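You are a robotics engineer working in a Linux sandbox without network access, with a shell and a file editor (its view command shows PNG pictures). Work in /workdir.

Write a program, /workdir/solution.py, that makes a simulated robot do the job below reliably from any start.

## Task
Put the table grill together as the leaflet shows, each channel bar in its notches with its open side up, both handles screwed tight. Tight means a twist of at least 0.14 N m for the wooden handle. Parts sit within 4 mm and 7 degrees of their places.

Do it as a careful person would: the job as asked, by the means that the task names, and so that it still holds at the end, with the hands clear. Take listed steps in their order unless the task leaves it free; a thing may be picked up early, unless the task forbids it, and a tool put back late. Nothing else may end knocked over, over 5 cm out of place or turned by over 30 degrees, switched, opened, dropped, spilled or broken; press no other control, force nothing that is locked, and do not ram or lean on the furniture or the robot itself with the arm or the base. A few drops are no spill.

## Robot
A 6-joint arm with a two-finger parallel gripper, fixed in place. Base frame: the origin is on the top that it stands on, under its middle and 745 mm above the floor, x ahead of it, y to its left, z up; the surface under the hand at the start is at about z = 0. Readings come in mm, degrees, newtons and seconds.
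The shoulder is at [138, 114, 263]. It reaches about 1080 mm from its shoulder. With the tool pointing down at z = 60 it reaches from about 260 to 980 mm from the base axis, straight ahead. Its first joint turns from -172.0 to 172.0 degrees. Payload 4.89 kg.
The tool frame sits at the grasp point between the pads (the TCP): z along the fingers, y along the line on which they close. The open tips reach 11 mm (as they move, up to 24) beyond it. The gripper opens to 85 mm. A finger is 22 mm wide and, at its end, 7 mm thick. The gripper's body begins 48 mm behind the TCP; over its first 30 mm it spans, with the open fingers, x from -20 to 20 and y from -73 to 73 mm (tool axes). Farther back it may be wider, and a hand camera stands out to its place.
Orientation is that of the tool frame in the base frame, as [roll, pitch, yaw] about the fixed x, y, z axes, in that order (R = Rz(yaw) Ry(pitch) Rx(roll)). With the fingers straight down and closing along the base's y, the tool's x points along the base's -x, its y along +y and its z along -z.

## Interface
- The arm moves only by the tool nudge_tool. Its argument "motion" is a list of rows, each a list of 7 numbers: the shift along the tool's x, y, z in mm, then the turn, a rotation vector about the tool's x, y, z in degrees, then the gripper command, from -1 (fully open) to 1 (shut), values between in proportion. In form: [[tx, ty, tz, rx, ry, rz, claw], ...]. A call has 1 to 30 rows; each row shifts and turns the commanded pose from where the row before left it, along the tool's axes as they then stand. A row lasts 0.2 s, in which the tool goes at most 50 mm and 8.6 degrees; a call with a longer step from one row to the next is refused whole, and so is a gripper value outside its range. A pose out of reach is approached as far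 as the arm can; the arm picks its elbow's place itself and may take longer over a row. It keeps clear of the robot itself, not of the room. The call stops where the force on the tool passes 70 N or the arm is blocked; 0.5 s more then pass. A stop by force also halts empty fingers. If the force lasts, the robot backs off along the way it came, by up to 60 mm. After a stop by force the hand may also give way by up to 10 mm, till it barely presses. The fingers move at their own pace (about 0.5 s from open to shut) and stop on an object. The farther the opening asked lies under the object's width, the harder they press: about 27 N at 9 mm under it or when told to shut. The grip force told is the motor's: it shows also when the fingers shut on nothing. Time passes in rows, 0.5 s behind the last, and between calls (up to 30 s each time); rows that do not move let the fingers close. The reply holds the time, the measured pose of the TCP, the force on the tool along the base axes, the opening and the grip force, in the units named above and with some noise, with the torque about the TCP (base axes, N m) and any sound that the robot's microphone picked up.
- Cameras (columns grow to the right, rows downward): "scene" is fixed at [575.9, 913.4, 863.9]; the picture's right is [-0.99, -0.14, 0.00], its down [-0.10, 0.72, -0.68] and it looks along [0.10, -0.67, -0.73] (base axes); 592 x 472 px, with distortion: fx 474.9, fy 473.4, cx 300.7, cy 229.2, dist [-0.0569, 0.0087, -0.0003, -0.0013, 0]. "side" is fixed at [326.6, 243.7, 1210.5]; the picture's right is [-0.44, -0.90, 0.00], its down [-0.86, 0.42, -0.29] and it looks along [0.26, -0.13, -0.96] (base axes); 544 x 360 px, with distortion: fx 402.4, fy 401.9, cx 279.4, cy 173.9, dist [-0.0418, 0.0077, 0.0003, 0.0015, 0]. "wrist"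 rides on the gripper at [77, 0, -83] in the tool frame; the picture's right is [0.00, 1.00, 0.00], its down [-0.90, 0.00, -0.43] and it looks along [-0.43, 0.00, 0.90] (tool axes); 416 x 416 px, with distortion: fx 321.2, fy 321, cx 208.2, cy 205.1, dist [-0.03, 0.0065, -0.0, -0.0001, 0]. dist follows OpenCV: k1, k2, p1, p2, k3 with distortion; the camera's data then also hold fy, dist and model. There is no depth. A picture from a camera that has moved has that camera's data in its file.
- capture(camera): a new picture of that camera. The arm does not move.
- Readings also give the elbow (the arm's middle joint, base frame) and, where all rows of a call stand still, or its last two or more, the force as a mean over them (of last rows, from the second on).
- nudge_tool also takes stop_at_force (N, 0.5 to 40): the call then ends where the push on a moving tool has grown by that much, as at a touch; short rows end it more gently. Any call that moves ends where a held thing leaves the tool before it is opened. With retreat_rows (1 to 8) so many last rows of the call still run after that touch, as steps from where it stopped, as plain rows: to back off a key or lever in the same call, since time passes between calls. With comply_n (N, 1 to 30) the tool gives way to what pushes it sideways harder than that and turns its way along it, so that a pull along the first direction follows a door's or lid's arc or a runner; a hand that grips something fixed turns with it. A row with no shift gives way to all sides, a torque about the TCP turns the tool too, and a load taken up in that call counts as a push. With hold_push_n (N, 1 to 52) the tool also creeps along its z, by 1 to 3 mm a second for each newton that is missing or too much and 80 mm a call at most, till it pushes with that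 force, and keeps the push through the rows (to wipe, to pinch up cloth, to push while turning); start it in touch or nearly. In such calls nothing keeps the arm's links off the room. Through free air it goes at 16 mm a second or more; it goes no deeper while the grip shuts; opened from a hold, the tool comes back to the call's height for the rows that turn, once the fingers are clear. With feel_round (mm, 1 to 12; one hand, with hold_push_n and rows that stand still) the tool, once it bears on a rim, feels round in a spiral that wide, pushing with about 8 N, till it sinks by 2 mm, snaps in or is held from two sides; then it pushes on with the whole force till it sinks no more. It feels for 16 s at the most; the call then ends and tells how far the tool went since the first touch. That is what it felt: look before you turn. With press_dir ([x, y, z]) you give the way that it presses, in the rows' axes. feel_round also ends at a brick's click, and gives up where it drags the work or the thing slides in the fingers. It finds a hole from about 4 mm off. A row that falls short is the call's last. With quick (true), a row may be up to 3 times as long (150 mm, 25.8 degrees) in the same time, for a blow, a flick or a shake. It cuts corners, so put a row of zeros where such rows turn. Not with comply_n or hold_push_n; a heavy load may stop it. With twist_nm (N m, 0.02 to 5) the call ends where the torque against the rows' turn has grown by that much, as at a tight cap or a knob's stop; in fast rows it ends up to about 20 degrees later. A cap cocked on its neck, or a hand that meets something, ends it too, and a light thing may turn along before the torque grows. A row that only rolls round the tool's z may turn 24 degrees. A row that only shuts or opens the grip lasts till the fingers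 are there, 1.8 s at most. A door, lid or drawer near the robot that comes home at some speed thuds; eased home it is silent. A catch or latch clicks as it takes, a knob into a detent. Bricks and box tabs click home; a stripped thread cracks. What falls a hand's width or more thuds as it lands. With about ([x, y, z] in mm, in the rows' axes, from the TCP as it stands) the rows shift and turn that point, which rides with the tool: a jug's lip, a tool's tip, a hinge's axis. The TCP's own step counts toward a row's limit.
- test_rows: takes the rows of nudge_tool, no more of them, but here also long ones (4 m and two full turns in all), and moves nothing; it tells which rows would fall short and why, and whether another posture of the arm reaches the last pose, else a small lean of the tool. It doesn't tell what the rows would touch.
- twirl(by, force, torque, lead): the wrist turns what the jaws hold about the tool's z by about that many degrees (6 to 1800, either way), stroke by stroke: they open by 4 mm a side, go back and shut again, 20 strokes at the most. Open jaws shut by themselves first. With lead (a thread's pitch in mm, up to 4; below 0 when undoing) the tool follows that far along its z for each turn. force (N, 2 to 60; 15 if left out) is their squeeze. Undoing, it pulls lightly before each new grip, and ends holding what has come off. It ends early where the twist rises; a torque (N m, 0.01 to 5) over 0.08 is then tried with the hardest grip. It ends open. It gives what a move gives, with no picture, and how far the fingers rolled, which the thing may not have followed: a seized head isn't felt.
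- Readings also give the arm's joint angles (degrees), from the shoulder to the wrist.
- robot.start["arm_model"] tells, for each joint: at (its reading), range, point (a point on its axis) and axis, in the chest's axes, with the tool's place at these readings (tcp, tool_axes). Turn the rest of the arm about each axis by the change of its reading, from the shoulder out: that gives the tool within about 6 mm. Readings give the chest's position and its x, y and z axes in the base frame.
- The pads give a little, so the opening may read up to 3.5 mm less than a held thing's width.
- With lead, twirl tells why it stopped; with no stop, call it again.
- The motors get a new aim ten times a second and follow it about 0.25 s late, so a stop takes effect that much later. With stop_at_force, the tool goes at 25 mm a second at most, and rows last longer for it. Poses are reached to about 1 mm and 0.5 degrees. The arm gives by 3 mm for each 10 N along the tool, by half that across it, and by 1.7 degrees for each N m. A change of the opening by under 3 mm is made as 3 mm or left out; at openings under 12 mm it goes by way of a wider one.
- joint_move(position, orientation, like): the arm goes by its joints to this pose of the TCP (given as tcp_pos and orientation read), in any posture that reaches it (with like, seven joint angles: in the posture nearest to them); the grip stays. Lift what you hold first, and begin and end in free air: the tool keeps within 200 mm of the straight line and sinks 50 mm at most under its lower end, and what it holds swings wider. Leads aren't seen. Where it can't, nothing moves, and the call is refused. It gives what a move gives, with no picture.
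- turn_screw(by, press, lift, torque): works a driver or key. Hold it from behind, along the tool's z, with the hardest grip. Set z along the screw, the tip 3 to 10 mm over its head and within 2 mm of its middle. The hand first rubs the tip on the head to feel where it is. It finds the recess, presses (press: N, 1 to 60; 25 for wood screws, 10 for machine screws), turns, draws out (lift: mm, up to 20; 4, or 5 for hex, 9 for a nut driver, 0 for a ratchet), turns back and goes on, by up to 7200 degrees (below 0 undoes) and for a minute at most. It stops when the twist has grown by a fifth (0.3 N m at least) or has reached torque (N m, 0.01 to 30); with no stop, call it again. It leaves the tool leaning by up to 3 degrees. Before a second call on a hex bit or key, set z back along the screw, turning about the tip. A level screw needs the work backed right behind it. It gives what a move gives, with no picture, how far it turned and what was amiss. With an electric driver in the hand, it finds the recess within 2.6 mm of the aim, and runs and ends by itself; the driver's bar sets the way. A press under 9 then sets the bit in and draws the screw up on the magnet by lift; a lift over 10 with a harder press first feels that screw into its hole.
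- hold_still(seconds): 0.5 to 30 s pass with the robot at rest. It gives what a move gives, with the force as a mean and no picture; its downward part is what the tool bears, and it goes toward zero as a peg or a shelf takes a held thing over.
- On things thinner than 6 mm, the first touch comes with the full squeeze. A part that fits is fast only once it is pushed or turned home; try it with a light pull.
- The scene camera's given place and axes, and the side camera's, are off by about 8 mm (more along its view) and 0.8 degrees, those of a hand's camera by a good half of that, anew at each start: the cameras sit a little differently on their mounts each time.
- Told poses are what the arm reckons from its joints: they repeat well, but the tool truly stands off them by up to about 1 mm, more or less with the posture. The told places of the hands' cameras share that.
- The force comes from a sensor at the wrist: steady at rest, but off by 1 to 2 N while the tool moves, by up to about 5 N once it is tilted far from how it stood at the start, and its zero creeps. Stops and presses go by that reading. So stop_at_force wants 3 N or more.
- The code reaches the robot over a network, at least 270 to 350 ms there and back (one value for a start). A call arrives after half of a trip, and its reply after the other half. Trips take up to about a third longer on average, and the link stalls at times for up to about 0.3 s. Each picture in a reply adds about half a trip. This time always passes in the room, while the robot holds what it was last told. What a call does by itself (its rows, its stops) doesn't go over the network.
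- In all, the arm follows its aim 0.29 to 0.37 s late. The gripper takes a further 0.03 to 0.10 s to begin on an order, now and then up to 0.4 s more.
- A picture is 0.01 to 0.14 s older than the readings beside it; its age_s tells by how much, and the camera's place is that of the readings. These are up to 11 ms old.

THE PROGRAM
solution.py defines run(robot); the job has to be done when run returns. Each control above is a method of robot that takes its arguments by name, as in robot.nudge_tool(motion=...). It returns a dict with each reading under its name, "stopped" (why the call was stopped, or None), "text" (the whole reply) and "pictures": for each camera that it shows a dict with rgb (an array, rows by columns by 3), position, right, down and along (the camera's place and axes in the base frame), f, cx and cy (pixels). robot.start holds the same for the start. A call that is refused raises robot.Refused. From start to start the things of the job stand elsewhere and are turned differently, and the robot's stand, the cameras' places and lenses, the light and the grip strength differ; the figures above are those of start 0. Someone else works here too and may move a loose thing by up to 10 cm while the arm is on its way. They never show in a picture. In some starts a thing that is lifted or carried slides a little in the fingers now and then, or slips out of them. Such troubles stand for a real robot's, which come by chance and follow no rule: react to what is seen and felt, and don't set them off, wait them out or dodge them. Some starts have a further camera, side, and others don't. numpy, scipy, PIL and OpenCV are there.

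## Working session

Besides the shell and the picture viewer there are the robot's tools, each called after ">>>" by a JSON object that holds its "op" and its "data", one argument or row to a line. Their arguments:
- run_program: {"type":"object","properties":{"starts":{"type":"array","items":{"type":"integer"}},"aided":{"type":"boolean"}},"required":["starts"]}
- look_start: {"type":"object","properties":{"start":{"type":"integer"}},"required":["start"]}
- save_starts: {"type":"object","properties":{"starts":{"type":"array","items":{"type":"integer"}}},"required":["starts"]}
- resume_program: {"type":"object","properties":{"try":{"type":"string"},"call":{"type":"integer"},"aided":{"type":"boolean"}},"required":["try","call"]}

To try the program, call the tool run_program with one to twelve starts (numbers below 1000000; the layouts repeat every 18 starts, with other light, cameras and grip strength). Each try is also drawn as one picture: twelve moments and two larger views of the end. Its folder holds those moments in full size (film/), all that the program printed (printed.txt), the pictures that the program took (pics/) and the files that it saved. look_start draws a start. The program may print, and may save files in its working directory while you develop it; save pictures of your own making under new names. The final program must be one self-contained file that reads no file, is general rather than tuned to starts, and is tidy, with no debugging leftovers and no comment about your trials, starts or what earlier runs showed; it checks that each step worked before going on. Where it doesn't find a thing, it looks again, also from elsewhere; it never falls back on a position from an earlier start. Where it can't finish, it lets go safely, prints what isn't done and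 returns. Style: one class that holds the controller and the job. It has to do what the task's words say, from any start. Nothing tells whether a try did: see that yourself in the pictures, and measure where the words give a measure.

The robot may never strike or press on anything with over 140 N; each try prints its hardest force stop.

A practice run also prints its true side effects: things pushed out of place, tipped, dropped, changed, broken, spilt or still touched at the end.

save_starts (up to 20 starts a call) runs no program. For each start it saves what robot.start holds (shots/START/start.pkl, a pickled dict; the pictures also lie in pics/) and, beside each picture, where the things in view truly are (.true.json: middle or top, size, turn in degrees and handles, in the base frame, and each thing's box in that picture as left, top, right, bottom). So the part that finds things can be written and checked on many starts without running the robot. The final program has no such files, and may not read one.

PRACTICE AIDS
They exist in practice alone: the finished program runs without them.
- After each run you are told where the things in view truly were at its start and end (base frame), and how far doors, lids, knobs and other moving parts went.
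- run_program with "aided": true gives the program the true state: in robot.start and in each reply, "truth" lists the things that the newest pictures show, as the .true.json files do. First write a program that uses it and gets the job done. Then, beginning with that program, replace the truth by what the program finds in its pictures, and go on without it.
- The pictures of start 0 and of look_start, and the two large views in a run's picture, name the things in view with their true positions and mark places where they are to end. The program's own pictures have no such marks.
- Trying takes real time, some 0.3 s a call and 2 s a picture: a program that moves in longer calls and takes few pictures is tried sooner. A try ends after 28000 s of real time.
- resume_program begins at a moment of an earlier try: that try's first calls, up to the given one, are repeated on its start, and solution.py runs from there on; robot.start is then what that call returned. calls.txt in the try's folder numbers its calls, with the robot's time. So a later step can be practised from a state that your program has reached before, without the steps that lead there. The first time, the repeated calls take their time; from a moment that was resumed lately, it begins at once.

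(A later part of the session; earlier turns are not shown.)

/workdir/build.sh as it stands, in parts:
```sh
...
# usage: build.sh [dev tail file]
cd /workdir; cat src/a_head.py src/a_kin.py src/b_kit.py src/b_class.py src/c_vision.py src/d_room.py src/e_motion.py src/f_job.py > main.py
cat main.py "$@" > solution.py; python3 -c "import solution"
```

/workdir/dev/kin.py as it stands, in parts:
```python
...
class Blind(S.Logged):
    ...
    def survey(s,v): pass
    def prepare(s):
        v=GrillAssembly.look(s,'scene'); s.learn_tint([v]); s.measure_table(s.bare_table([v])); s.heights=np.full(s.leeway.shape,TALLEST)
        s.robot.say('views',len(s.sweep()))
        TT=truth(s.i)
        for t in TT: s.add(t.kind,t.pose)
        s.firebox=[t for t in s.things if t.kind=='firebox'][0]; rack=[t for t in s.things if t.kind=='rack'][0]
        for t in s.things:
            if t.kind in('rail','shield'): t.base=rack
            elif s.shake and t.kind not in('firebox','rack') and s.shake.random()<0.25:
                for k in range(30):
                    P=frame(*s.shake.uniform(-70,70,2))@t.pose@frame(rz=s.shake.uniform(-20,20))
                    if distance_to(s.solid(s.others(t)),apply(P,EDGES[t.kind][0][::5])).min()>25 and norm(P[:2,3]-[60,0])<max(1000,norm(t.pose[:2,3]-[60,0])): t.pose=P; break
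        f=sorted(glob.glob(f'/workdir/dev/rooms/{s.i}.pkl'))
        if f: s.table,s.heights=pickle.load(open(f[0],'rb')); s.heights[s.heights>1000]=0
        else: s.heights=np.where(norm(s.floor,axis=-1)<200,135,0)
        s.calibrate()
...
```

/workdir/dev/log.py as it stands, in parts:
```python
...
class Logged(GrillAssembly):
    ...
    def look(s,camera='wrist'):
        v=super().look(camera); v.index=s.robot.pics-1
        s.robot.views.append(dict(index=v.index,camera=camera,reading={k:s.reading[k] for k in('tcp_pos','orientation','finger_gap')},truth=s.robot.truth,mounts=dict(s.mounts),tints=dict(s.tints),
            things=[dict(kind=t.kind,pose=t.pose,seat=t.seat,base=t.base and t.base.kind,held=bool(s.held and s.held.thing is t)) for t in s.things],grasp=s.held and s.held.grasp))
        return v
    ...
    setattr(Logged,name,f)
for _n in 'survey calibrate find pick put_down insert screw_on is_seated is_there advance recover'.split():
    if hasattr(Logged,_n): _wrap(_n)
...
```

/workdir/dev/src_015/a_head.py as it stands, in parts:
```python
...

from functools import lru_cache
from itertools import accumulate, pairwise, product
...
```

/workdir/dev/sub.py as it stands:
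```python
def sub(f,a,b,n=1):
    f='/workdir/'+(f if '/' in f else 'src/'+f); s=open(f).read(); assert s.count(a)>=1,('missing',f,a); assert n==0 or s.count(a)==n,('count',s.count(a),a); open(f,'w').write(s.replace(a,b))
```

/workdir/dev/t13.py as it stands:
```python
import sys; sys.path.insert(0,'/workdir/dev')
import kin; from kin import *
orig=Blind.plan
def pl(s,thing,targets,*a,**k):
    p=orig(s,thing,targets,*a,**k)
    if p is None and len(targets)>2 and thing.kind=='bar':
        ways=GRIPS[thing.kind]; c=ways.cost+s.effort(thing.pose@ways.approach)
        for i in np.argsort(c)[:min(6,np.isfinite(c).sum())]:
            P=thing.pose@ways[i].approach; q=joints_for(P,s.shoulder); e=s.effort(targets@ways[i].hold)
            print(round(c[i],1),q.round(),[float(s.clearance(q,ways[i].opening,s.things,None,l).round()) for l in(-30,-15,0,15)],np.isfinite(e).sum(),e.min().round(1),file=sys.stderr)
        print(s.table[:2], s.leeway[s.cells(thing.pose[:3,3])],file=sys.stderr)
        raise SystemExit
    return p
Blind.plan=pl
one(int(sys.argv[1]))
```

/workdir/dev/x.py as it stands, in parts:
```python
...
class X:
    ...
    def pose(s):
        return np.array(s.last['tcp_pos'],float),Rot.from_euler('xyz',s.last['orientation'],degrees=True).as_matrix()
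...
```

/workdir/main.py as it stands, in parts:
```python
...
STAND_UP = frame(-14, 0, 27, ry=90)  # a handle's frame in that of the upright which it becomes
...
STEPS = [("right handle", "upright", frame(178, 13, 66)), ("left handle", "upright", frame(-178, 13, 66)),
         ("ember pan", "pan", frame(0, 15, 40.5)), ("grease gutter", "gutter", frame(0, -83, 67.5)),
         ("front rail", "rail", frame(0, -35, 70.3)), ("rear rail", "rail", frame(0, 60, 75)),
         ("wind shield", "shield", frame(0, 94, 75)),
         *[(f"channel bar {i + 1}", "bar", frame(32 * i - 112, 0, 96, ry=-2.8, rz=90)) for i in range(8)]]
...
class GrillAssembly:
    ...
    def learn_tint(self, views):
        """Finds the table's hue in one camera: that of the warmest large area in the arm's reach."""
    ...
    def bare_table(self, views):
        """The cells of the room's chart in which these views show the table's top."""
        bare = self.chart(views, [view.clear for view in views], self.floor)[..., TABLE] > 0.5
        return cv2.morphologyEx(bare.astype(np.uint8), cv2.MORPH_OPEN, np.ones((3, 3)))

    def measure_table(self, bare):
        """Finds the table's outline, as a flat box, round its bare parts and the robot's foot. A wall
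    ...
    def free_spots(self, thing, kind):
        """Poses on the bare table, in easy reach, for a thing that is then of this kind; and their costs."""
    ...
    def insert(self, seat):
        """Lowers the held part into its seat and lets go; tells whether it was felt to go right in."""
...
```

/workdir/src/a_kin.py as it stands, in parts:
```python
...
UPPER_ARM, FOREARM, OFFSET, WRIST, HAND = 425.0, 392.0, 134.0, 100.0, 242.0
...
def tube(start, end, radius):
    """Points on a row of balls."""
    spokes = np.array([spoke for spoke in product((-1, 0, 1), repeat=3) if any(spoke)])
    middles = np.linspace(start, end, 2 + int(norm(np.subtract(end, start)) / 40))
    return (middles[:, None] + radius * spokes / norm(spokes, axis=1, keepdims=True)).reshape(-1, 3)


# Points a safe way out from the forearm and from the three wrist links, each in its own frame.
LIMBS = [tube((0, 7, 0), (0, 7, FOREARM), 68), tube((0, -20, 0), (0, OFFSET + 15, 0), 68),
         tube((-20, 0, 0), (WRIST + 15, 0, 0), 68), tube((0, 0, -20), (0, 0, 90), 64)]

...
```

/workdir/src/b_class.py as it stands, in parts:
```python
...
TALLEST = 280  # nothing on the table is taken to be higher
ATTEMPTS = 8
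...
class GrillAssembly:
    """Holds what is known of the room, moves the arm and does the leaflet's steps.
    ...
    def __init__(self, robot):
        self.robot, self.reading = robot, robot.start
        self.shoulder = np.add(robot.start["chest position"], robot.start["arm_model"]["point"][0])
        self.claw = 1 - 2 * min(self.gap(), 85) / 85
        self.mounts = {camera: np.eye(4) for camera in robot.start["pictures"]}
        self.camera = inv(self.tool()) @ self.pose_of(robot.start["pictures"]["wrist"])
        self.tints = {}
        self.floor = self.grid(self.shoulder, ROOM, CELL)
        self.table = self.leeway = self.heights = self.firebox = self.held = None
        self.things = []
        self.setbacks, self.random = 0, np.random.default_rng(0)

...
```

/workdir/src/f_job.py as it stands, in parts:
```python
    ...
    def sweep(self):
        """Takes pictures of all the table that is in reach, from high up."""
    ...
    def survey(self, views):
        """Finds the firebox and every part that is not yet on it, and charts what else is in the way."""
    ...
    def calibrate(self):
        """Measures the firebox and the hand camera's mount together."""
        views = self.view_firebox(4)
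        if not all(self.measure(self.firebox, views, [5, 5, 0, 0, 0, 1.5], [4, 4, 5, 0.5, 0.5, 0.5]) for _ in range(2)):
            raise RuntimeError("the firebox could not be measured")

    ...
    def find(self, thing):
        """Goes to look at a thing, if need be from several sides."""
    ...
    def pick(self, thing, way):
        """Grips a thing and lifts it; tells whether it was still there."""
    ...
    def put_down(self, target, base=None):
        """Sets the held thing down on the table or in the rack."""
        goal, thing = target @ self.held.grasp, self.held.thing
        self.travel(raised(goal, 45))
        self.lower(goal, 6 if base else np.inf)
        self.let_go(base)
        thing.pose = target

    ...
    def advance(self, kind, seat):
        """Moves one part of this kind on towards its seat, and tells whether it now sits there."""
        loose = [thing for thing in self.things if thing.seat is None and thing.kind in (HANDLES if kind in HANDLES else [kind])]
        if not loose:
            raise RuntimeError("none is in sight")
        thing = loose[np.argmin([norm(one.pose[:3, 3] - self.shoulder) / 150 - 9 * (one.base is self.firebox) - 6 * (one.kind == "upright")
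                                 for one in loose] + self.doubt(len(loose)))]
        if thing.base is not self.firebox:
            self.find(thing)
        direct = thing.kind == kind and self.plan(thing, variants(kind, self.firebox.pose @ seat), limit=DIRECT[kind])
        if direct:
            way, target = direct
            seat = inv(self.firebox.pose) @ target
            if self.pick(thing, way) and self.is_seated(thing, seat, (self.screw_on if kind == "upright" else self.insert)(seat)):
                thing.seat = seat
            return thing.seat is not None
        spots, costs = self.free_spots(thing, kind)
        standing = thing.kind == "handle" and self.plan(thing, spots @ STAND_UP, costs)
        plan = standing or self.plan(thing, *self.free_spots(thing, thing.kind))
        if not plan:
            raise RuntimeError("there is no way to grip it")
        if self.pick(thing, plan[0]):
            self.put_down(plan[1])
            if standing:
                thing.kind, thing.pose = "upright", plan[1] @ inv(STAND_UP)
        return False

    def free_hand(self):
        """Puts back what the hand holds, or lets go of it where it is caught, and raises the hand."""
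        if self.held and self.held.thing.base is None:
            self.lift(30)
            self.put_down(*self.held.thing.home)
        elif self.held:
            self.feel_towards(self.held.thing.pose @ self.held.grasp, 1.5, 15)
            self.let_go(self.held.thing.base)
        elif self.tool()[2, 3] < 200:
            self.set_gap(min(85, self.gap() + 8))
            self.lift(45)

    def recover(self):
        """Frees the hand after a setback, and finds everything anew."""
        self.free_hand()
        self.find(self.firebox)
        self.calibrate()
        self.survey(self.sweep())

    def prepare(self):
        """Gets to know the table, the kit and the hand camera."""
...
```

```bash
cd /workdir && cat > /tmp/e3.py <<'E'
import sys; sys.path.insert(0,'dev')
from sub import sub
sub('a_kin.py','product((-1, 0, 1), repeat=3) if any(spoke)]','product(range(-2, 3), repeat=3) if 2 in np.abs(spoke)]')
sub('a_kin.py','''[tube((0, 7, 0), (0, 7, FOREARM), 68), tube((0, -20, 0), (0, OFFSET + 15, 0), 68),
         tube((-20, 0, 0), (WRIST + 15, 0, 0), 68), tube((0, 0, -20), (0, 0, 90), 64)]''','''[tube((0, 7, 0), (0, 7, FOREARM), 50), tube((0, -20, 0), (0, OFFSET, 0), 58),
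         tube((-15, 0, 0), (WRIST + 10, 0, 0), 58), tube((0, 0, -22), (0, 0, 90), 58)]''')
E
python3 /tmp/e3.py; ./build.sh dev/log.py;  OMP_NUM_THREADS=1 python3 dev/kin.py 0-17 2>&1 | grep -v Warn; cd dev; python3 t9.py | head -6;  python3 t13.py 0 2>&1 | tail -9
```

```text
0 sim 1581 calls 879 cpu 41 downs 3 channel bar 8: there is no way to grip it | not done: channel bar 8
1 sim 1091 calls 527 cpu 11 downs 3 
2 sim 1062 calls 515 cpu 6 downs 2 
3 sim 1054 calls 510 cpu 5 downs 2 
4 sim 1043 calls 514 cpu 5 downs 2 
5 sim 1043 calls 506 cpu 5 downs 2 
6 sim 1038 calls 506 cpu 5 downs 2 
7 sim 1088 calls 529 cpu 16 downs 3 
8 sim 1059 calls 517 cpu 8 downs 2 
9 sim 1085 calls 517 cpu 6 downs 2 
10 sim 1134 calls 541 cpu 21 downs 3 
11 sim 1099 calls 529 cpu 7 downs 3 
12 sim 1053 calls 509 cpu 6 downs 2 
13 sim 1049 calls 511 cpu 6 downs 2 
14 sim 1090 calls 528 cpu 6 downs 3 
15 sim 1088 calls 523 cpu 7 downs 2 
16 sim 1079 calls 517 cpu 9 downs 2 
17 sim 1075 calls 528 cpu 16 downs 3 
135 357.0 s nudge_tool

[-27.03  53.65  88.09  71.74  87.03   0.99]
0 z 157.4 fb 94.4 [ 33.33  23.67 425.33] [-37.17 -37.58 161.54]
1 z 149.4 fb 75.6 [51.88 95.5  25.94] [-112.17  -80.05  168.56]
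2 z 46.0 fb -1.9 [148.67 -38.67  19.33] [-136.13  -67.83   75.35]
15.3 [  18.   91.   15.  145.  115. -152.] [-3.0, -3.0, -3.0, -3.0] 161 2.1
15.7 [  19.   93.   17.  155.  119. -154.] [-8.0, -8.0, -8.0, -8.0] 151 2.7
16.0 [  18.   91.   15.  145.  115. -152.] [-3.0, -3.0, -3.0, -3.0] 161 2.1
16.3 [  18.   92.   14.  145.  115. -152.] [-8.0, -8.0, -8.0, -8.0] 161 2.1
16.5 [  19.   93.   17.  155.  119. -154.] [-8.0, -8.0, -8.0, -8.0] 151 2.7
16.7 [  19.   94.   16.  155.  119. -154.] [-8.0, -8.0, -8.0, -8.0] 151 2.7
[[ 457.5 -315.     0.   597.6]
 [ 457.5  315.     0.   107.5]] 188.82603870685568
```

```bash
cd /workdir && cat > /tmp/e4.py <<'E'
import sys; sys.path.insert(0,'dev')
from sub import sub
sub('a_kin.py','''tube((0, -20, 0), (0, OFFSET, 0), 58),
         tube((-15, 0, 0), (WRIST + 10, 0, 0), 58), tube((0, 0, -22), (0, 0, 90), 58)]''','''tube((0, -30, 0), (0, OFFSET + 10, 0), 58),
         tube((-25, 0, 0), (WRIST + 28, 0, 0), 58), tube((0, 0, -32), (0, 0, 90), 58)]''')
sub('a_head.py','from functools import lru_cache','from functools import lru_cache, partial')
s=open('src/f_job.py').read()
a=s.index('        spots, costs = self.free_spots(thing, kind)\n'); b=s.index('    def free_hand(self):')
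s=s[:a]+'''        self.move_closer(thing)
        return False

    def move_closer(self, thing):
        """Puts a thing down where it is easy to grip; a handle is stood up if that can be done at once."""
        standing = False
        if thing.kind == "handle":
            spots, costs = self.free_spots(thing, "upright")
            standing = self.plan(thing, spots @ STAND_UP, costs)
        plan = standing or self.plan(thing, *self.free_spots(thing, thing.kind))
        if not plan:
            raise RuntimeError(f"there is no way to grip the {thing.kind}")
        if self.pick(thing, plan[0]):
            self.put_down(plan[1])
            if standing:
                thing.kind, thing.pose = "upright", plan[1] @ inv(STAND_UP)

    def gather(self):
        """Fetches a bar that the arm reaches only lying low, while the grill is not yet in its way;
        tells whether that work is over."""
        far = [thing for thing in self.things if thing.kind == "bar" and norm((thing.pose[:3, 3] - self.shoulder)[:2]) > 1000]
        if not far or self.setbacks > 2:
            return True
        self.find(far[0])
        self.move_closer(far[0])
        return False

'''+s[b:s.index('    def recover(self):')]+'''    def take_stock(self):
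        """Gets to know the table, the kit and the hand camera, at the start and after a setback."""
        if self.firebox is None:
            view = self.look("scene")
            self.learn_tint([view])
            self.measure_table(self.bare_table([view]))
            self.things, self.heights = [], np.full(self.leeway.shape, TALLEST)
        views = self.sweep()
        self.learn_tint(views)
        if self.firebox is None:
            self.survey(views)
        self.find(self.firebox)
        self.calibrate()
        self.survey(views)

    def persist(self, name, action):
        """Repeats an action until it tells that it is done; tells whether it came to that."""
        self.setbacks = 0
        for _ in range(ATTEMPTS):
            try:
                if self.lost:
                    self.free_hand()
                    self.take_stock()
                    self.lost = False
                if action():
                    return True
            except (RuntimeError, self.robot.Refused) as problem:
                print(f"{name}: {problem}")
                self.setbacks, self.lost = self.setbacks + 1, True
        return False

    def run(self):
        self.persist("getting ready", self.gather)
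        for index, (name, kind, seat) in enumerate(STEPS):
            if not self.persist(name, partial(self.advance, kind, seat)):
                print("not done:", ", ".join(step[0] for step in STEPS[index:]))
                return
        print("the grill is put together")


def run(robot):
    GrillAssembly(robot).run()
'''
open('src/f_job.py','w').write(s)
sub('b_class.py','self.setbacks, self.random = 0,','self.lost, self.setbacks, self.random = True, 0,')
sub('dev/kin.py','def prepare(s):\n','def take_stock(s):\n        if s.firebox: return\n')
sub('dev/log.py','advance recover','advance take_stock free_hand')
E
python3 /tmp/e4.py; ./build.sh dev/log.py;  OMP_NUM_THREADS=1 python3 dev/kin.py 0-17 2>&1 | grep -v Warn; ./build.sh dev/log.py dev/j_nohandles.py
```

```text
0 sim 1132 calls 549 cpu 45 downs 4 
1 sim 1091 calls 527 cpu 11 downs 3 
2 sim 1063 calls 515 cpu 7 downs 2 
3 sim 1054 calls 510 cpu 6 downs 2 
4 sim 1078 calls 534 cpu 6 downs 3 
5 sim 1043 calls 506 cpu 6 downs 2 
6 sim 1038 calls 506 cpu 5 downs 2 
7 sim 1089 calls 529 cpu 17 downs 3 
8 sim 1059 calls 517 cpu 8 downs 2 
9 sim 1085 calls 517 cpu 7 downs 2 
10 sim 1144 calls 558 cpu 39 downs 4 
11 sim 1090 calls 530 cpu 7 downs 3 
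12 sim 1091 calls 526 cpu 6 downs 3 
13 sim 1049 calls 511 cpu 6 downs 2 
14 sim 1088 calls 530 cpu 6 downs 3 
15 sim 1115 calls 542 cpu 7 downs 3 
16 sim 1080 calls 517 cpu 9 downs 2 
17 sim 1090 calls 531 cpu 17 downs 3 
```

>>> {"op": "run_program", "data": {
  "starts": [0,1,2,3,5,9],
  "aided": true
}}

```text
start 0: the program ran to its end; ended at 1095 s after 550 calls; force stops 0; side effects: none; picture: runs/017_start0/film.png
truly, at the start (base frame, mm): table grill firebox middle [585.0, 119.0, 51.0], turned -140.0 degrees; ember pan middle [299.0, -302.0, 21.0], turned -53.0 degrees; grease gutter middle [484.0, 251.0, 9.0], turned -135.0 degrees; notched rail middle [415.0, -76.0, 26.0], turned -47.0 degrees; notched rail middle [384.0, -105.0, 26.0], turned -47.0 degrees; wind shield middle [354.0, -134.0, 49.0], turned -47.0 degrees; channel bar middle [741.0, 475.0, 8.0], turned -174.0 degrees; channel bar middle [487.0, 451.0, 8.0], turned -105.0 degrees; channel bar middle [854.0, 391.0, 8.0], turned -53.0 degrees; channel bar middle [923.0, 193.0, 8.0], turned -34.0 degrees; channel bar middle [817.0, 33.0, 8.0], turned 122.0 degrees; channel bar middle [914.0, 336.0, 8.0], turned -61.0 degrees; channel bar middle [1073.0, 282.0, 8.0], turned -144.0 degrees; channel bar middle [1046.0, 120.0, 8.0], turned 129.0 degrees; wooden handle middle [412.0, 349.0, 14.0], turned -63.0 degrees; wooden handle middle [305.0, 161.0, 14.0], turned -160.0 degrees
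truly, at the end (base frame, mm): table grill firebox middle [585.0, 119.0, 51.0], turned -140.0 degrees; ember pan middle [595.0, 108.0, 61.0], turned 41.0 degrees; grease gutter middle [531.0, 182.0, 77.0], turned 40.0 degrees; notched rail middle [623.0, 72.0, 92.0], turned 40.0 degrees; notched rail middle [561.0, 145.0, 87.0], turned 40.0 degrees; wind shield middle [645.0, 47.0, 116.0], turned 40.0 degrees; channel bar middle [596.0, 129.0, 104.0], turned 40.0 degrees; channel bar middle [667.0, 194.0, 104.0], turned 40.0 degrees; channel bar middle [573.0, 107.0, 104.0], turned -140.0 degrees; channel bar middle [548.0, 87.0, 104.0], turned -140.0 degrees; channel bar middle [620.0, 151.0, 104.0], turned -140.0 degrees; channel bar middle [523.0, 66.0, 104.0], turned 40.0 degrees; channel bar middle [643.0, 173.0, 104.0], turned 40.0 degrees; channel bar middle [499.0, 45.0, 104.0], turned -140.0 degrees; wooden handle middle [412.0, 349.0, 14.0], turned -63.0 degrees; wooden handle middle [305.0, 161.0, 14.0], turned -160.0 degrees
ember pan: the fingers did not shut on it
the grill is put together

start 1: the program ran to its end; ended at 1058 s after 534 calls; force stops 0; side effects: none; picture: runs/017_start1/film.png
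truly, at the start (base frame, mm): table grill firebox middle [400.0, -330.0, 51.0], turned -180.0 degrees; ember pan middle [-88.0, -335.0, 21.0], turned -165.0 degrees; grease gutter middle [304.0, -92.0, 9.0], turned -7.0 degrees; notched rail middle [162.0, -390.0, 26.0], turned -89.0 degrees; notched rail middle [120.0, -390.0, 26.0], turned -89.0 degrees; wind shield middle [78.0, -391.0, 49.0], turned -89.0 degrees; channel bar middle [683.0, -171.0, 8.0], turned -150.0 degrees; channel bar middle [774.0, -310.0, 8.0], turned -79.0 degrees; channel bar middle [857.0, -404.0, 8.0], turned -102.0 degrees; channel bar middle [746.0, -626.0, 8.0], turned 89.0 degrees; channel bar middle [625.0, -476.0, 8.0], turned 1.0 degrees; channel bar middle [764.0, -507.0, 8.0], turned -68.0 degrees; channel bar middle [393.0, -528.0, 8.0], turned 82.0 degrees; channel bar middle [568.0, -555.0, 8.0], turned -165.0 degrees; wooden handle middle [474.0, -166.0, 14.0], turned -167.0 degrees; wooden handle middle [324.0, -474.0, 14.0], turned 172.0 degrees
truly, at the end (base frame, mm): table grill firebox middle [400.0, -330.0, 51.0], turned 180.0 degrees; ember pan middle [401.0, -344.0, 61.0], turned -180.0 degrees; grease gutter middle [400.0, -247.0, 77.0], turned 0.0 degrees; notched rail middle [399.0, -390.0, 92.0], turned 0.0 degrees; notched rail middle [399.0, -295.0, 87.0], turned 0.0 degrees; wind shield middle [401.0, -424.0, 116.0], turned 0.0 degrees; channel bar middle [479.0, -327.0, 104.0], turned 0.0 degrees; channel bar middle [383.0, -328.0, 104.0], turned 0.0 degrees; channel bar middle [319.0, -332.0, 104.0], turned -180.0 degrees; channel bar middle [287.0, -329.0, 104.0], turned 180.0 degrees; channel bar middle [447.0, -327.0, 104.0], turned -180.0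 degrees; channel bar middle [352.0, -330.0, 104.0], turned 0.0 degrees; channel bar middle [511.0, -325.0, 104.0], turned -180.0 degrees; channel bar middle [415.0, -328.0, 104.0], turned -180.0 degrees; wooden handle middle [474.0, -166.0, 14.0], turned -167.0 degrees; wooden handle middle [324.0, -474.0, 14.0], turned 172.0 degrees
channel bar 1: it slipped out of the fingers
the grill is put together

start 2: the program ran to its end; ended at 1172 s after 581 calls; force stops 0; side effects: none; picture: runs/017_start2/film.png
truly, at the start (base frame, mm): table grill firebox middle [400.0, -330.0, 51.0], turned -180.0 degrees; ember pan middle [-77.0, -440.0, 21.0], turned 170.0 degrees; grease gutter middle [402.0, -57.0, 9.0], turned -92.0 degrees; notched rail middle [167.0, -413.0, 26.0], turned -92.0 degrees; notched rail middle [125.0, -411.0, 26.0], turned -92.0 degrees; wind shield middle [83.0, -409.0, 49.0], turned -92.0 degrees; channel bar middle [662.0, -128.0, 8.0], turned -24.0 degrees; channel bar middle [785.0, -309.0, 8.0], turned -102.0 degrees; channel bar middle [543.0, -537.0, 8.0], turned 92.0 degrees; channel bar middle [703.0, -383.0, 8.0], turned -98.0 degrees; channel bar middle [754.0, -435.0, 8.0], turned -90.0 degrees; channel bar middle [695.0, -486.0, 8.0], turned 80.0 degrees; channel bar middle [666.0, -701.0, 8.0], turned 78.0 degrees; channel bar middle [783.0, -583.0, 8.0], turned -96.0 degrees; wooden handle middle [505.0, -152.0, 14.0], turned -130.0 degrees; wooden handle middle [377.0, -497.0, 14.0], turned 146.0 degrees
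truly, at the end (base frame, mm): table grill firebox middle [400.0, -331.0, 51.0], turned -180.0 degrees; ember pan middle [400.0, -346.0, 61.0], turned -180.0 degrees; grease gutter middle [399.0, -248.0, 77.0], turned 0.0 degrees; notched rail middle [399.0, -391.0, 92.0], turned 0.0 degrees; notched rail middle [399.0, -296.0, 87.0], turned 0.0 degrees; wind shield middle [401.0, -425.0, 116.0], turned 0.0 degrees; channel bar middle [511.0, -332.0, 104.0], turned -180.0 degrees; channel bar middle [416.0, -330.0, 104.0], turned 0.0 degrees; channel bar middle [480.0, -331.0, 104.0], turned 0.0 degrees; channel bar middle [448.0, -331.0, 104.0], turned 0.0 degrees; channel bar middle [351.0, -331.0, 104.0], turned 0.0 degrees; channel bar middle [383.0, -331.0, 104.0], turned 0.0 degrees; channel bar middle [319.0, -332.0, 104.0], turned -180.0 degrees; channel bar middle [287.0, -331.0, 104.0], turned 0.0 degrees; wooden handle middle [505.0, -152.0, 14.0], turned -130.0 degrees; wooden handle middle [377.0, -497.0, 14.0], turned 146.0 degrees
the grill is put together

start 3: the program ran to its end; ended at 962 s after 483 calls; force stops 0; side effects: none; picture: runs/017_start3/film.png
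truly, at the start (base frame, mm): table grill firebox middle [487.0, -324.0, 51.0], turned 178.0 degrees; ember pan middle [-6.0, -400.0, 21.0], turned 165.0 degrees; grease gutter middle [362.0, -49.0, 9.0], turned 171.0 degrees; notched rail middle [242.0, -390.0, 26.0], turned -87.0 degrees; notched rail middle [200.0, -392.0, 26.0], turned -87.0 degrees; wind shield middle [159.0, -394.0, 49.0], turned -87.0 degrees; channel bar middle [915.0, -203.0, 8.0], turned 140.0 degrees; channel bar middle [724.0, -363.0, 8.0], turned 177.0 degrees; channel bar middle [836.0, -340.0, 8.0], turned -83.0 degrees; channel bar middle [861.0, -394.0, 8.0], turned -83.0 degrees; channel bar middle [845.0, -448.0, 8.0], turned -81.0 degrees; channel bar middle [554.0, -529.0, 8.0], turned 135.0 degrees; channel bar middle [780.0, -643.0, 8.0], turned 99.0 degrees; channel bar middle [866.0, -540.0, 8.0], turned 96.0 degrees; wooden handle middle [740.0, -116.0, 14.0], turned 177.0 degrees; wooden handle middle [381.0, -531.0, 14.0], turned 22.0 degrees
truly, at the end (base frame, mm): table grill firebox middle [487.0, -324.0, 51.0], turned 178.0 degrees; ember pan middle [488.0, -337.0, 61.0], turned 178.0 degrees; grease gutter middle [489.0, -240.0, 77.0], turned 178.0 degrees; notched rail middle [485.0, -384.0, 92.0], turned -2.0 degrees; notched rail middle [488.0, -289.0, 87.0], turned -2.0 degrees; wind shield middle [483.0, -418.0, 116.0], turned -2.0 degrees; channel bar middle [504.0, -324.0, 104.0], turned -2.0 degrees; channel bar middle [600.0, -324.0, 104.0], turned 178.0 degrees; channel bar middle [535.0, -325.0, 104.0], turned -2.0 degrees; channel bar middle [472.0, -323.0, 104.0], turned 178.0 degrees; channel bar middle [439.0, -322.0, 104.0], turned -2.0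 degrees; channel bar middle [567.0, -325.0, 104.0], turned -2.0 degrees; channel bar middle [406.0, -323.0, 104.0], turned 178.0 degrees; channel bar middle [375.0, -321.0, 104.0], turned 178.0 degrees; wooden handle middle [740.0, -116.0, 14.0], turned 177.0 degrees; wooden handle middle [381.0, -531.0, 14.0], turned 22.0 degrees
channel bar 1: the fingers met something
the grill is put together

start 5: the program ran to its end; ended at 750 s after 437 calls; force stops 0; side effects: tg pan is still touched; picture: runs/017_start5/film.png
truly, at the start (base frame, mm): table grill firebox middle [350.0, -510.0, 51.0], turned -85.0 degrees; ember pan middle [301.0, -919.0, 21.0], turned 0.0 degrees; grease gutter middle [59.0, -437.0, 9.0], turned -55.0 degrees; notched rail middle [395.0, -746.0, 26.0], turned 0.0 degrees; notched rail middle [395.0, -788.0, 26.0], turned 0.0 degrees; wind shield middle [395.0, -830.0, 49.0], turned 0.0 degrees; channel bar middle [295.0, -181.0, 8.0], turned 6.0 degrees; channel bar middle [421.0, -163.0, 8.0], turned 19.0 degrees; channel bar middle [232.0, -115.0, 8.0], turned -167.0 degrees; channel bar middle [474.0, -280.0, 8.0], turned -92.0 degrees; channel bar middle [338.0, -189.0, 8.0], turned -179.0 degrees; channel bar middle [485.0, -155.0, 8.0], turned 0.0 degrees; channel bar middle [643.0, -113.0, 8.0], turned -99.0 degrees; channel bar middle [660.0, -308.0, 8.0], turned -176.0 degrees; wooden handle middle [156.0, -251.0, 14.0], turned -41.0 degrees; wooden handle middle [99.0, -838.0, 14.0], turned -144.0 degrees
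truly, at the end (base frame, mm): table grill firebox middle [350.0, -510.0, 51.0], turned -85.0 degrees; ember pan middle [226.0, -950.0, 21.0], turned 0.0 degrees; grease gutter middle [59.0, -437.0, 9.0], turned -55.0 degrees; notched rail middle [395.0, -746.0, 26.0], turned 0.0 degrees; notched rail middle [395.0, -788.0, 26.0], turned 0.0 degrees; wind shield middle [395.0, -830.0, 49.0], turned 0.0 degrees; channel bar middle [295.0, -181.0, 8.0], turned 6.0 degrees; channel bar middle [421.0, -163.0, 8.0], turned 19.0 degrees; channel bar middle [232.0, -115.0, 8.0], turned -167.0 degrees; channel bar middle [474.0, -280.0, 8.0], turned -92.0 degrees; channel bar middle [338.0, -189.0, 8.0], turned -179.0 degrees; channel bar middle [485.0, -155.0, 8.0], turned 0.0 degrees; channel bar middle [643.0, -113.0, 8.0], turned -99.0 degrees; channel bar middle [660.0, -308.0, 8.0], turned -176.0 degrees; wooden handle middle [156.0, -251.0, 14.0], turned -41.0 degrees; wooden handle middle [99.0, -838.0, 14.0], turned -144.0 degrees
ember pan: the fingers did not shut on it
ember pan: the fingers did not shut on it
ember pan: the fingers did not shut on it
ember pan: the fingers did not shut on it
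ember pan: the fingers did not shut on it
ember pan: the fingers did not shut on it
ember pan: the fingers did not shut on it
not done: ember pan, grease gutter, front rail, rear rail, wind shield, channel bar 1, channel bar 2, channel bar 3, channel bar 4, channel bar 5, channel bar 6, channel bar 7, channel bar 8

start 9: the program ran to its end; ended at 1085 s after 508 calls; force stops 0; side effects: none; picture: runs/017_start9/film.png
truly, at the start (base frame, mm): table grill firebox middle [400.0, -330.0, 51.0], turned -180.0 degrees; ember pan middle [-63.0, -356.0, 21.0], turned -68.0 degrees; grease gutter middle [494.0, -43.0, 9.0], turned -9.0 degrees; notched rail middle [172.0, -393.0, 26.0], turned -90.0 degrees; notched rail middle [130.0, -394.0, 26.0], turned -90.0 degrees; wind shield middle [88.0, -394.0, 49.0], turned -90.0 degrees; channel bar middle [846.0, -151.0, 8.0], turned 170.0 degrees; channel bar middle [724.0, -264.0, 8.0], turned -70.0 degrees; channel bar middle [732.0, -332.0, 8.0], turned -87.0 degrees; channel bar middle [755.0, -390.0, 8.0], turned -80.0 degrees; channel bar middle [745.0, -441.0, 8.0], turned -90.0 degrees; channel bar middle [757.0, -485.0, 8.0], turned -89.0 degrees; channel bar middle [744.0, -647.0, 8.0], turned 158.0 degrees; channel bar middle [495.0, -630.0, 8.0], turned 124.0 degrees; wooden handle middle [309.0, -165.0, 14.0], turned -98.0 degrees; wooden handle middle [426.0, -134.0, 14.0], turned 98.0 degrees
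truly, at the end (base frame, mm): table grill firebox middle [400.0, -330.0, 51.0], turned -180.0 degrees; ember pan middle [399.0, -344.0, 61.0], turned 0.0 degrees; grease gutter middle [399.0, -247.0, 77.0], turned 0.0 degrees; notched rail middle [399.0, -390.0, 92.0], turned 0.0 degrees; notched rail middle [399.0, -295.0, 87.0], turned 0.0 degrees; wind shield middle [399.0, -424.0, 116.0], turned 0.0 degrees; channel bar middle [383.0, -329.0, 104.0], turned -180.0 degrees; channel bar middle [511.0, -327.0, 104.0], turned -180.0 degrees; channel bar middle [479.0, -327.0, 104.0], turned -180.0 degrees; channel bar middle [415.0, -329.0, 104.0], turned 180.0 degrees; channel bar middle [351.0, -329.0, 104.0], turned 0.0 degrees; channel bar middle [318.0, -331.0, 104.0], turned 0.0 degrees; channel bar middle [286.0, -329.0, 104.0], turned 0.0 degrees; channel bar middle [447.0, -329.0, 104.0], turned -180.0 degrees; wooden handle middle [309.0, -165.0, 14.0], turned -98.0 degrees; wooden handle middle [426.0, -134.0, 14.0], turned 98.0 degrees
the grill is put together
```

```bash
cd /workdir && ls runs/017_start1; cat > dev/ins.py <<'E'
import sys,re,glob
for d in sorted(glob.glob(f'/workdir/runs/{sys.argv[1]}*')):
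    print('==',d.split('/')[-1]); line=''; L=open(d+'/log.txt').read().split('\n')
    num=lambda s:[float(x) for x in re.findall(r'-?\d+\.?\d*',s)]
    for i,l in enumerate(L):
        b=l.split('] ',1)[-1].strip(); tag=l.split(']')[0]+']'
        if b.startswith('ADVANCE') or b.startswith('TAKE_STOCK'):
            if line: print(line)
            line=tag.split()[-1][:-1]+' '+b.replace('ADVANCE ','')[:7]
        elif b.startswith('held'):
            m=re.findall(r'ERR \[([^\]]*)\] (\S+) tilt (\d+)',b)
            if m: line+=f" | held {num(m[0][0])} {m[0][1]} t{m[0][2]}"+(f" fb {num(m[1][0])[:2]}" if len(m)>1 else '')
            f=re.search(r'fit (\w+) 1 q=(\S+) moved \[([^\]]*)\]',L[i-1])
            if f and f[1]!='firebox': v=num(f[3]); line+=f" fit {v[0]},{v[2]},{v[4]}"
        elif 'feel_round' in b: line+=' FR:'+('sank' if 'sank' in b else 'drag' if 'drag' in b else 'slid' if 'slid' in b else 'none')
        elif b.startswith('lowered'): line+=f" low {num(b)[:3]}"
        elif b.startswith('!!') and b.split()[1] in('advance','take_stock','free_hand') or 'ARM PRESS' in b or b.startswith('->') and 'advance' not in b: line+=' '+b[:70].replace('RuntimeError','')
    print(line)
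E
python3 dev/ins.py 017_start[129] | sed 's/, /,/g' | cut -c1-260
```

```text
calls.txt
film
film.png
log.txt
pics
printed.txt
solution.py
state.pkl
== 017_start1
p-1 TAKE_ST
p16 pan | held [3.9,0.3,-1.3] 0.2 t0 fb [0.4,-0.2] fit 0.4,2.9,0.6 FR:sank low [4.9,1.4,-2.0]
p21 gutter | held [0.4,0.0,-0.4] 0.5 t0 fb [1.0,-0.2] fit 0.0,0.3,-0.5 low [-0.2,0.2,0.5]
p26 rail | held [1.0,-0.2,0.3] 0.4 t8 fb [0.8,-0.3] fit -3.0,0.3,-1.4 low [-0.1,0.0,0.1]
p31 rail | held [-0.3,0.5,-0.2] 0.0 t0 fb [0.9,-0.3] fit 1.3,0.4,0.5 FR:sank low [0.0,0.6,-0.8]
p36 shield | held [-3.8,0.7,-0.1] 0.3 t0 fb [0.9,-0.4] fit 0.0,0.2,0.0 FR:sank low [-5.2,-0.0,-0.8]
p41 bar !! advance ('it slipped out of the fingers')
p43 TAKE_ST
p59 bar | held [0.7,0.3,2.1] 0.2 t3 fb [0.5,-0.4] fit -0.2,-1.0,0.7 low [-0.8,-0.1,1.9]
p64 bar | held [0.2,-0.4,-0.4] 0.1 t3 fb [0.1,-0.3] fit -0.3,0.5,-0.1 FR:sank low [-0.3,-1.9,-0.4]
p69 bar | held [1.0,-0.6,-0.2] -0.1 t3 fb [1.0,-0.7] fit -1.5,0.2,-0.1 low [0.4,-0.4,-0.2]
p74 bar | held [0.5,-0.0,-0.5] -0.2 t3 fb [1.1,-0.8] fit -1.4,0.9,-0.5 low [-0.7,-0.4,-0.1]
p79 bar | held [-0.1,1.1,-0.1] -0.1 t3 fb [0.6,-0.3] fit 0.1,0.9,-0.6 low [-0.9,0.0,0.1]
p84 bar | held [-0.1,0.2,0.3] -0.1 t3 fb [0.5,-0.1] fit -0.3,0.5,-0.6 FR:none low [4.0,0.3,-1.4] -> is_seated False
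p89 bar | held [0.6,1.1,0.5] -0.1 t3 fb [0.5,-0.4] fit -1.2,0.7,-0.6 FR:none low [10.8,0.9,-0.9] -> is_seated False
p93 bar | held [-0.7,-0.1,-0.4] 0.2 t3 fb [0.3,-0.6] fit -0.1,0.8,-0.7 low [-0.4,0.6,-0.4]
p97 bar | held [0.9,0.3,-0.0] 0.5 t2 fb [0.2,0.0] fit -0.9,0.7,-0.6 FR:sank low [-2.2,1.6,-0.6]
p102 bar | held [0.7,-1.0,0.3] 0.1 t3 fb [0.5,-0.3] fit -0.0,1.0,0.7 FR:sank low [-0.3,-1.1,-0.2]
== 017_start2
p-1 TAKE_ST
p16 pan | held [1.1,0.5,0.4] 0.1 t0 fb [0.4,0.4] fit -3.2,3.1,-0.5 low [0.3,-0.1,-0.2]
p21 gutter | held [0.1,0.3,-0.9] -0.3 t0 fb [0.8,0.3] fit -0.0,-0.2,-0.7 low [-0.0,-0.0,0.3]
p26 rail | held [0.5,-0.6,0.2] 0.4 t9 fb [0.6,-0.3] fit -3.7,-0.0,-0.7 low [-0.2,0.3,-0.2]
p31 rail | held [0.9,-0.2,0.1] 0.4 t0 fb [0.7,0.0] fit 0.2,-0.0,-0.2 low [0.2,-0.5,0.2] -> is_seated False
p36 rail | held [-0.3,0.4,0.1] 0.4 t0 fb [0.6,0.1] fit 0.4,-0.3,0.2 low [0.6,0.2,0.2] -> is_seated False
p40 rail | held [0.3,-0.1,-0.3] -0.1 t0 fb [0.6,0.2] fit -0.1,-0.1,0.1 low [0.0,0.1,0.3] -> is_seated False
p44 rail | held [-0.4,0.4,0.0] -0.2 t0 fb [0.7,0.3] fit 0.5,-0.3,-0.2 low [0.2,-0.2,0.4] -> is_seated False
p48 rail | held [-0.1,1.0,-0.5] 0.5 t0 fb [0.7,-0.3] fit 0.5,-0.1,0.5 low [0.3,0.2,0.2] -> is_seated False
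p52 rail | held [-0.9,-0.6,-0.1] 0.3 t1 fb [0.5,-0.3] fit 1.2,0.0,0.4 FR:sank low [-1.1,-0.7,-0.1] -> is_seated False
p56 rail | held [-0.4,-0.8,-0.1] -0.3 t0 fb [0.6,-0.2] fit 0.6,-0.3,0.2 FR:none low [-1.6,-0.7,-2.1] -> is_seated False
p60 rail | held [-0.3,-0.3,-1.2] -0.4 t1 fb [0.7,0.0] fit -0.1,0.3,-0.1 low [-0.0,-0.1,-0.7]
p64 shield | held [-6.3,0.6,-0.4] -0.4 t0 fb [0.5,0.1] fit 0.1,0.1,-0.3 FR:sank low [-5.9,0.0,-1.2]
p69 bar | held [-0.9,0.1,-0.0] -0.3 t3 fb [0.9,0.3] fit 0.1,0.3,-0.2 low [0.4,0.0,0.2]
p74 bar | held [-1.1,0.4,0.4] 0.2 t3 fb [0.8,0.0] fit 0.5,0.3,-0.3 low [0.2,-0.2,0.2]
p79 bar | held [0.6,0.6,0.1] 0.2 t3 fb [0.8,0.2] fit -1.1,0.3,-0.1 low [0.3,-0.1,0.2]
p84 bar | held [-0.0,-0.4,0.1] 0.1 t3 fb [1.0,-0.2] fit -0.7,0.4,-0.5 low [0.2,0.1,0.1]
p89 bar | held [0.0,-0.8,-0.2] 0.5 t3 fb [0.8,-0.0] fit -0.8,0.6,-0.3 FR:sank low [-0.3,-0.5,-0.3]
p94 bar | held [-0.9,-0.1,-0.1] 0.3 t3 fb [0.7,0.5] fit 0.2,0.5,-0.2 low [0.1,0.3,0.0]
p99 bar | held [-1.0,-0.3,1.0] -0.1 t3 fb [0.7,0.6] fit 0.9,0.4,0.6 low [0.4,0.1,0.3]
p104 bar | held [0.3,-0.3,-0.4] 0.0 t3 fb [0.6,0.6] fit 0.7,1.4,0.2 low [-0.6,-0.5,0.3]
== 017_start9
p-1 TAKE_ST
p16 pan | held [-0.9,-0.5,-1.7] 0.1 t0 fb [-0.0,0.5] fit -4.9,4.7,-0.8 FR:sank low [0.2,-2.4,-1.7]
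p21 gutter | held [-0.8,-0.6,0.3] 0.0 t0 fb [0.3,0.5] fit -0.0,-2.3,-0.7 FR:sank low [-1.1,-0.7,-1.4]
p26 rail | held [0.4,0.0,-0.2] 0.4 t2 fb [0.4,0.3] fit 0.3,0.5,0.6 low [-0.1,-0.4,-0.1]
p31 rail | held [0.5,-0.4,-0.3] 0.1 t0 fb [0.2,0.3] fit 0.6,0.6,-0.4 FR:sank low [0.4,-0.8,-0.2]
p36 shield | held [2.4,-0.5,-0.3] 0.4 t0 fb [0.2,0.2] fit 0.0,0.0,-0.2 FR:sank low [2.9,-0.5,-0.5]
p41 bar | held [0.2,-0.5,-0.2] -0.1 t3 fb [0.5,0.4] fit -0.1,0.8,-0.8 low [-0.2,0.2,0.2]
p46 bar | held [-0.5,0.2,-0.5] 0.2 t3 fb [0.6,0.2] fit -0.1,0.9,-0.7 FR:none low [-1.9,-0.1,-0.8]
p51 bar | held [0.5,0.4,0.0] -0.1 t3 fb [0.3,0.1] fit -0.8,0.9,-0.3 low [-0.2,-0.1,0.1]
p56 bar | held [0.0,0.2,0.3] 0.2 t3 fb [0.2,0.5] fit -0.6,0.6,-0.4 low [0.4,0.0,0.3]
p61 bar | held [0.4,-0.8,-0.4] -0.3 t3 fb [0.6,0.3] fit -0.6,1.3,-0.1 low [0.0,0.1,0.0]
p66 bar | held [0.5,-0.4,0.0] 0.1 t3 fb [0.3,0.6] fit -1.1,1.6,-0.3 low [-0.6,-0.0,0.3]
p71 bar | held [1.4,0.7,0.5] 0.1 t3 fb [0.3,0.4] fit -0.6,-0.3,1.5 FR:none low [7.5,0.0,-0.3] -> is_seated False
p76 bar | held [-0.6,0.3,0.6] 0.1 t3 fb [0.4,0.7] fit 0.0,0.8,-0.7 FR:none low [4.2,0.9,-0.4] -> is_seated False
p80 bar | held [0.8,0.4,-0.0] -0.1 t3 fb [0.4,0.5] fit -1.0,1.1,-0.3 FR:none low [4.6,-1.1,-0.8] -> is_seated False
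p84 bar | held [0.9,1.2,0.4] -0.2 t3 fb [0.3,0.6] fit -1.1,1.0,-0.4 low [-0.9,-0.3,0.2]
p88 bar | held [-0.9,0.2,0.3] -0.1 t3 fb [0.3,0.7] fit 0.8,1.6,0.7 FR:sank low [-2.0,-1.8,0.3]
```

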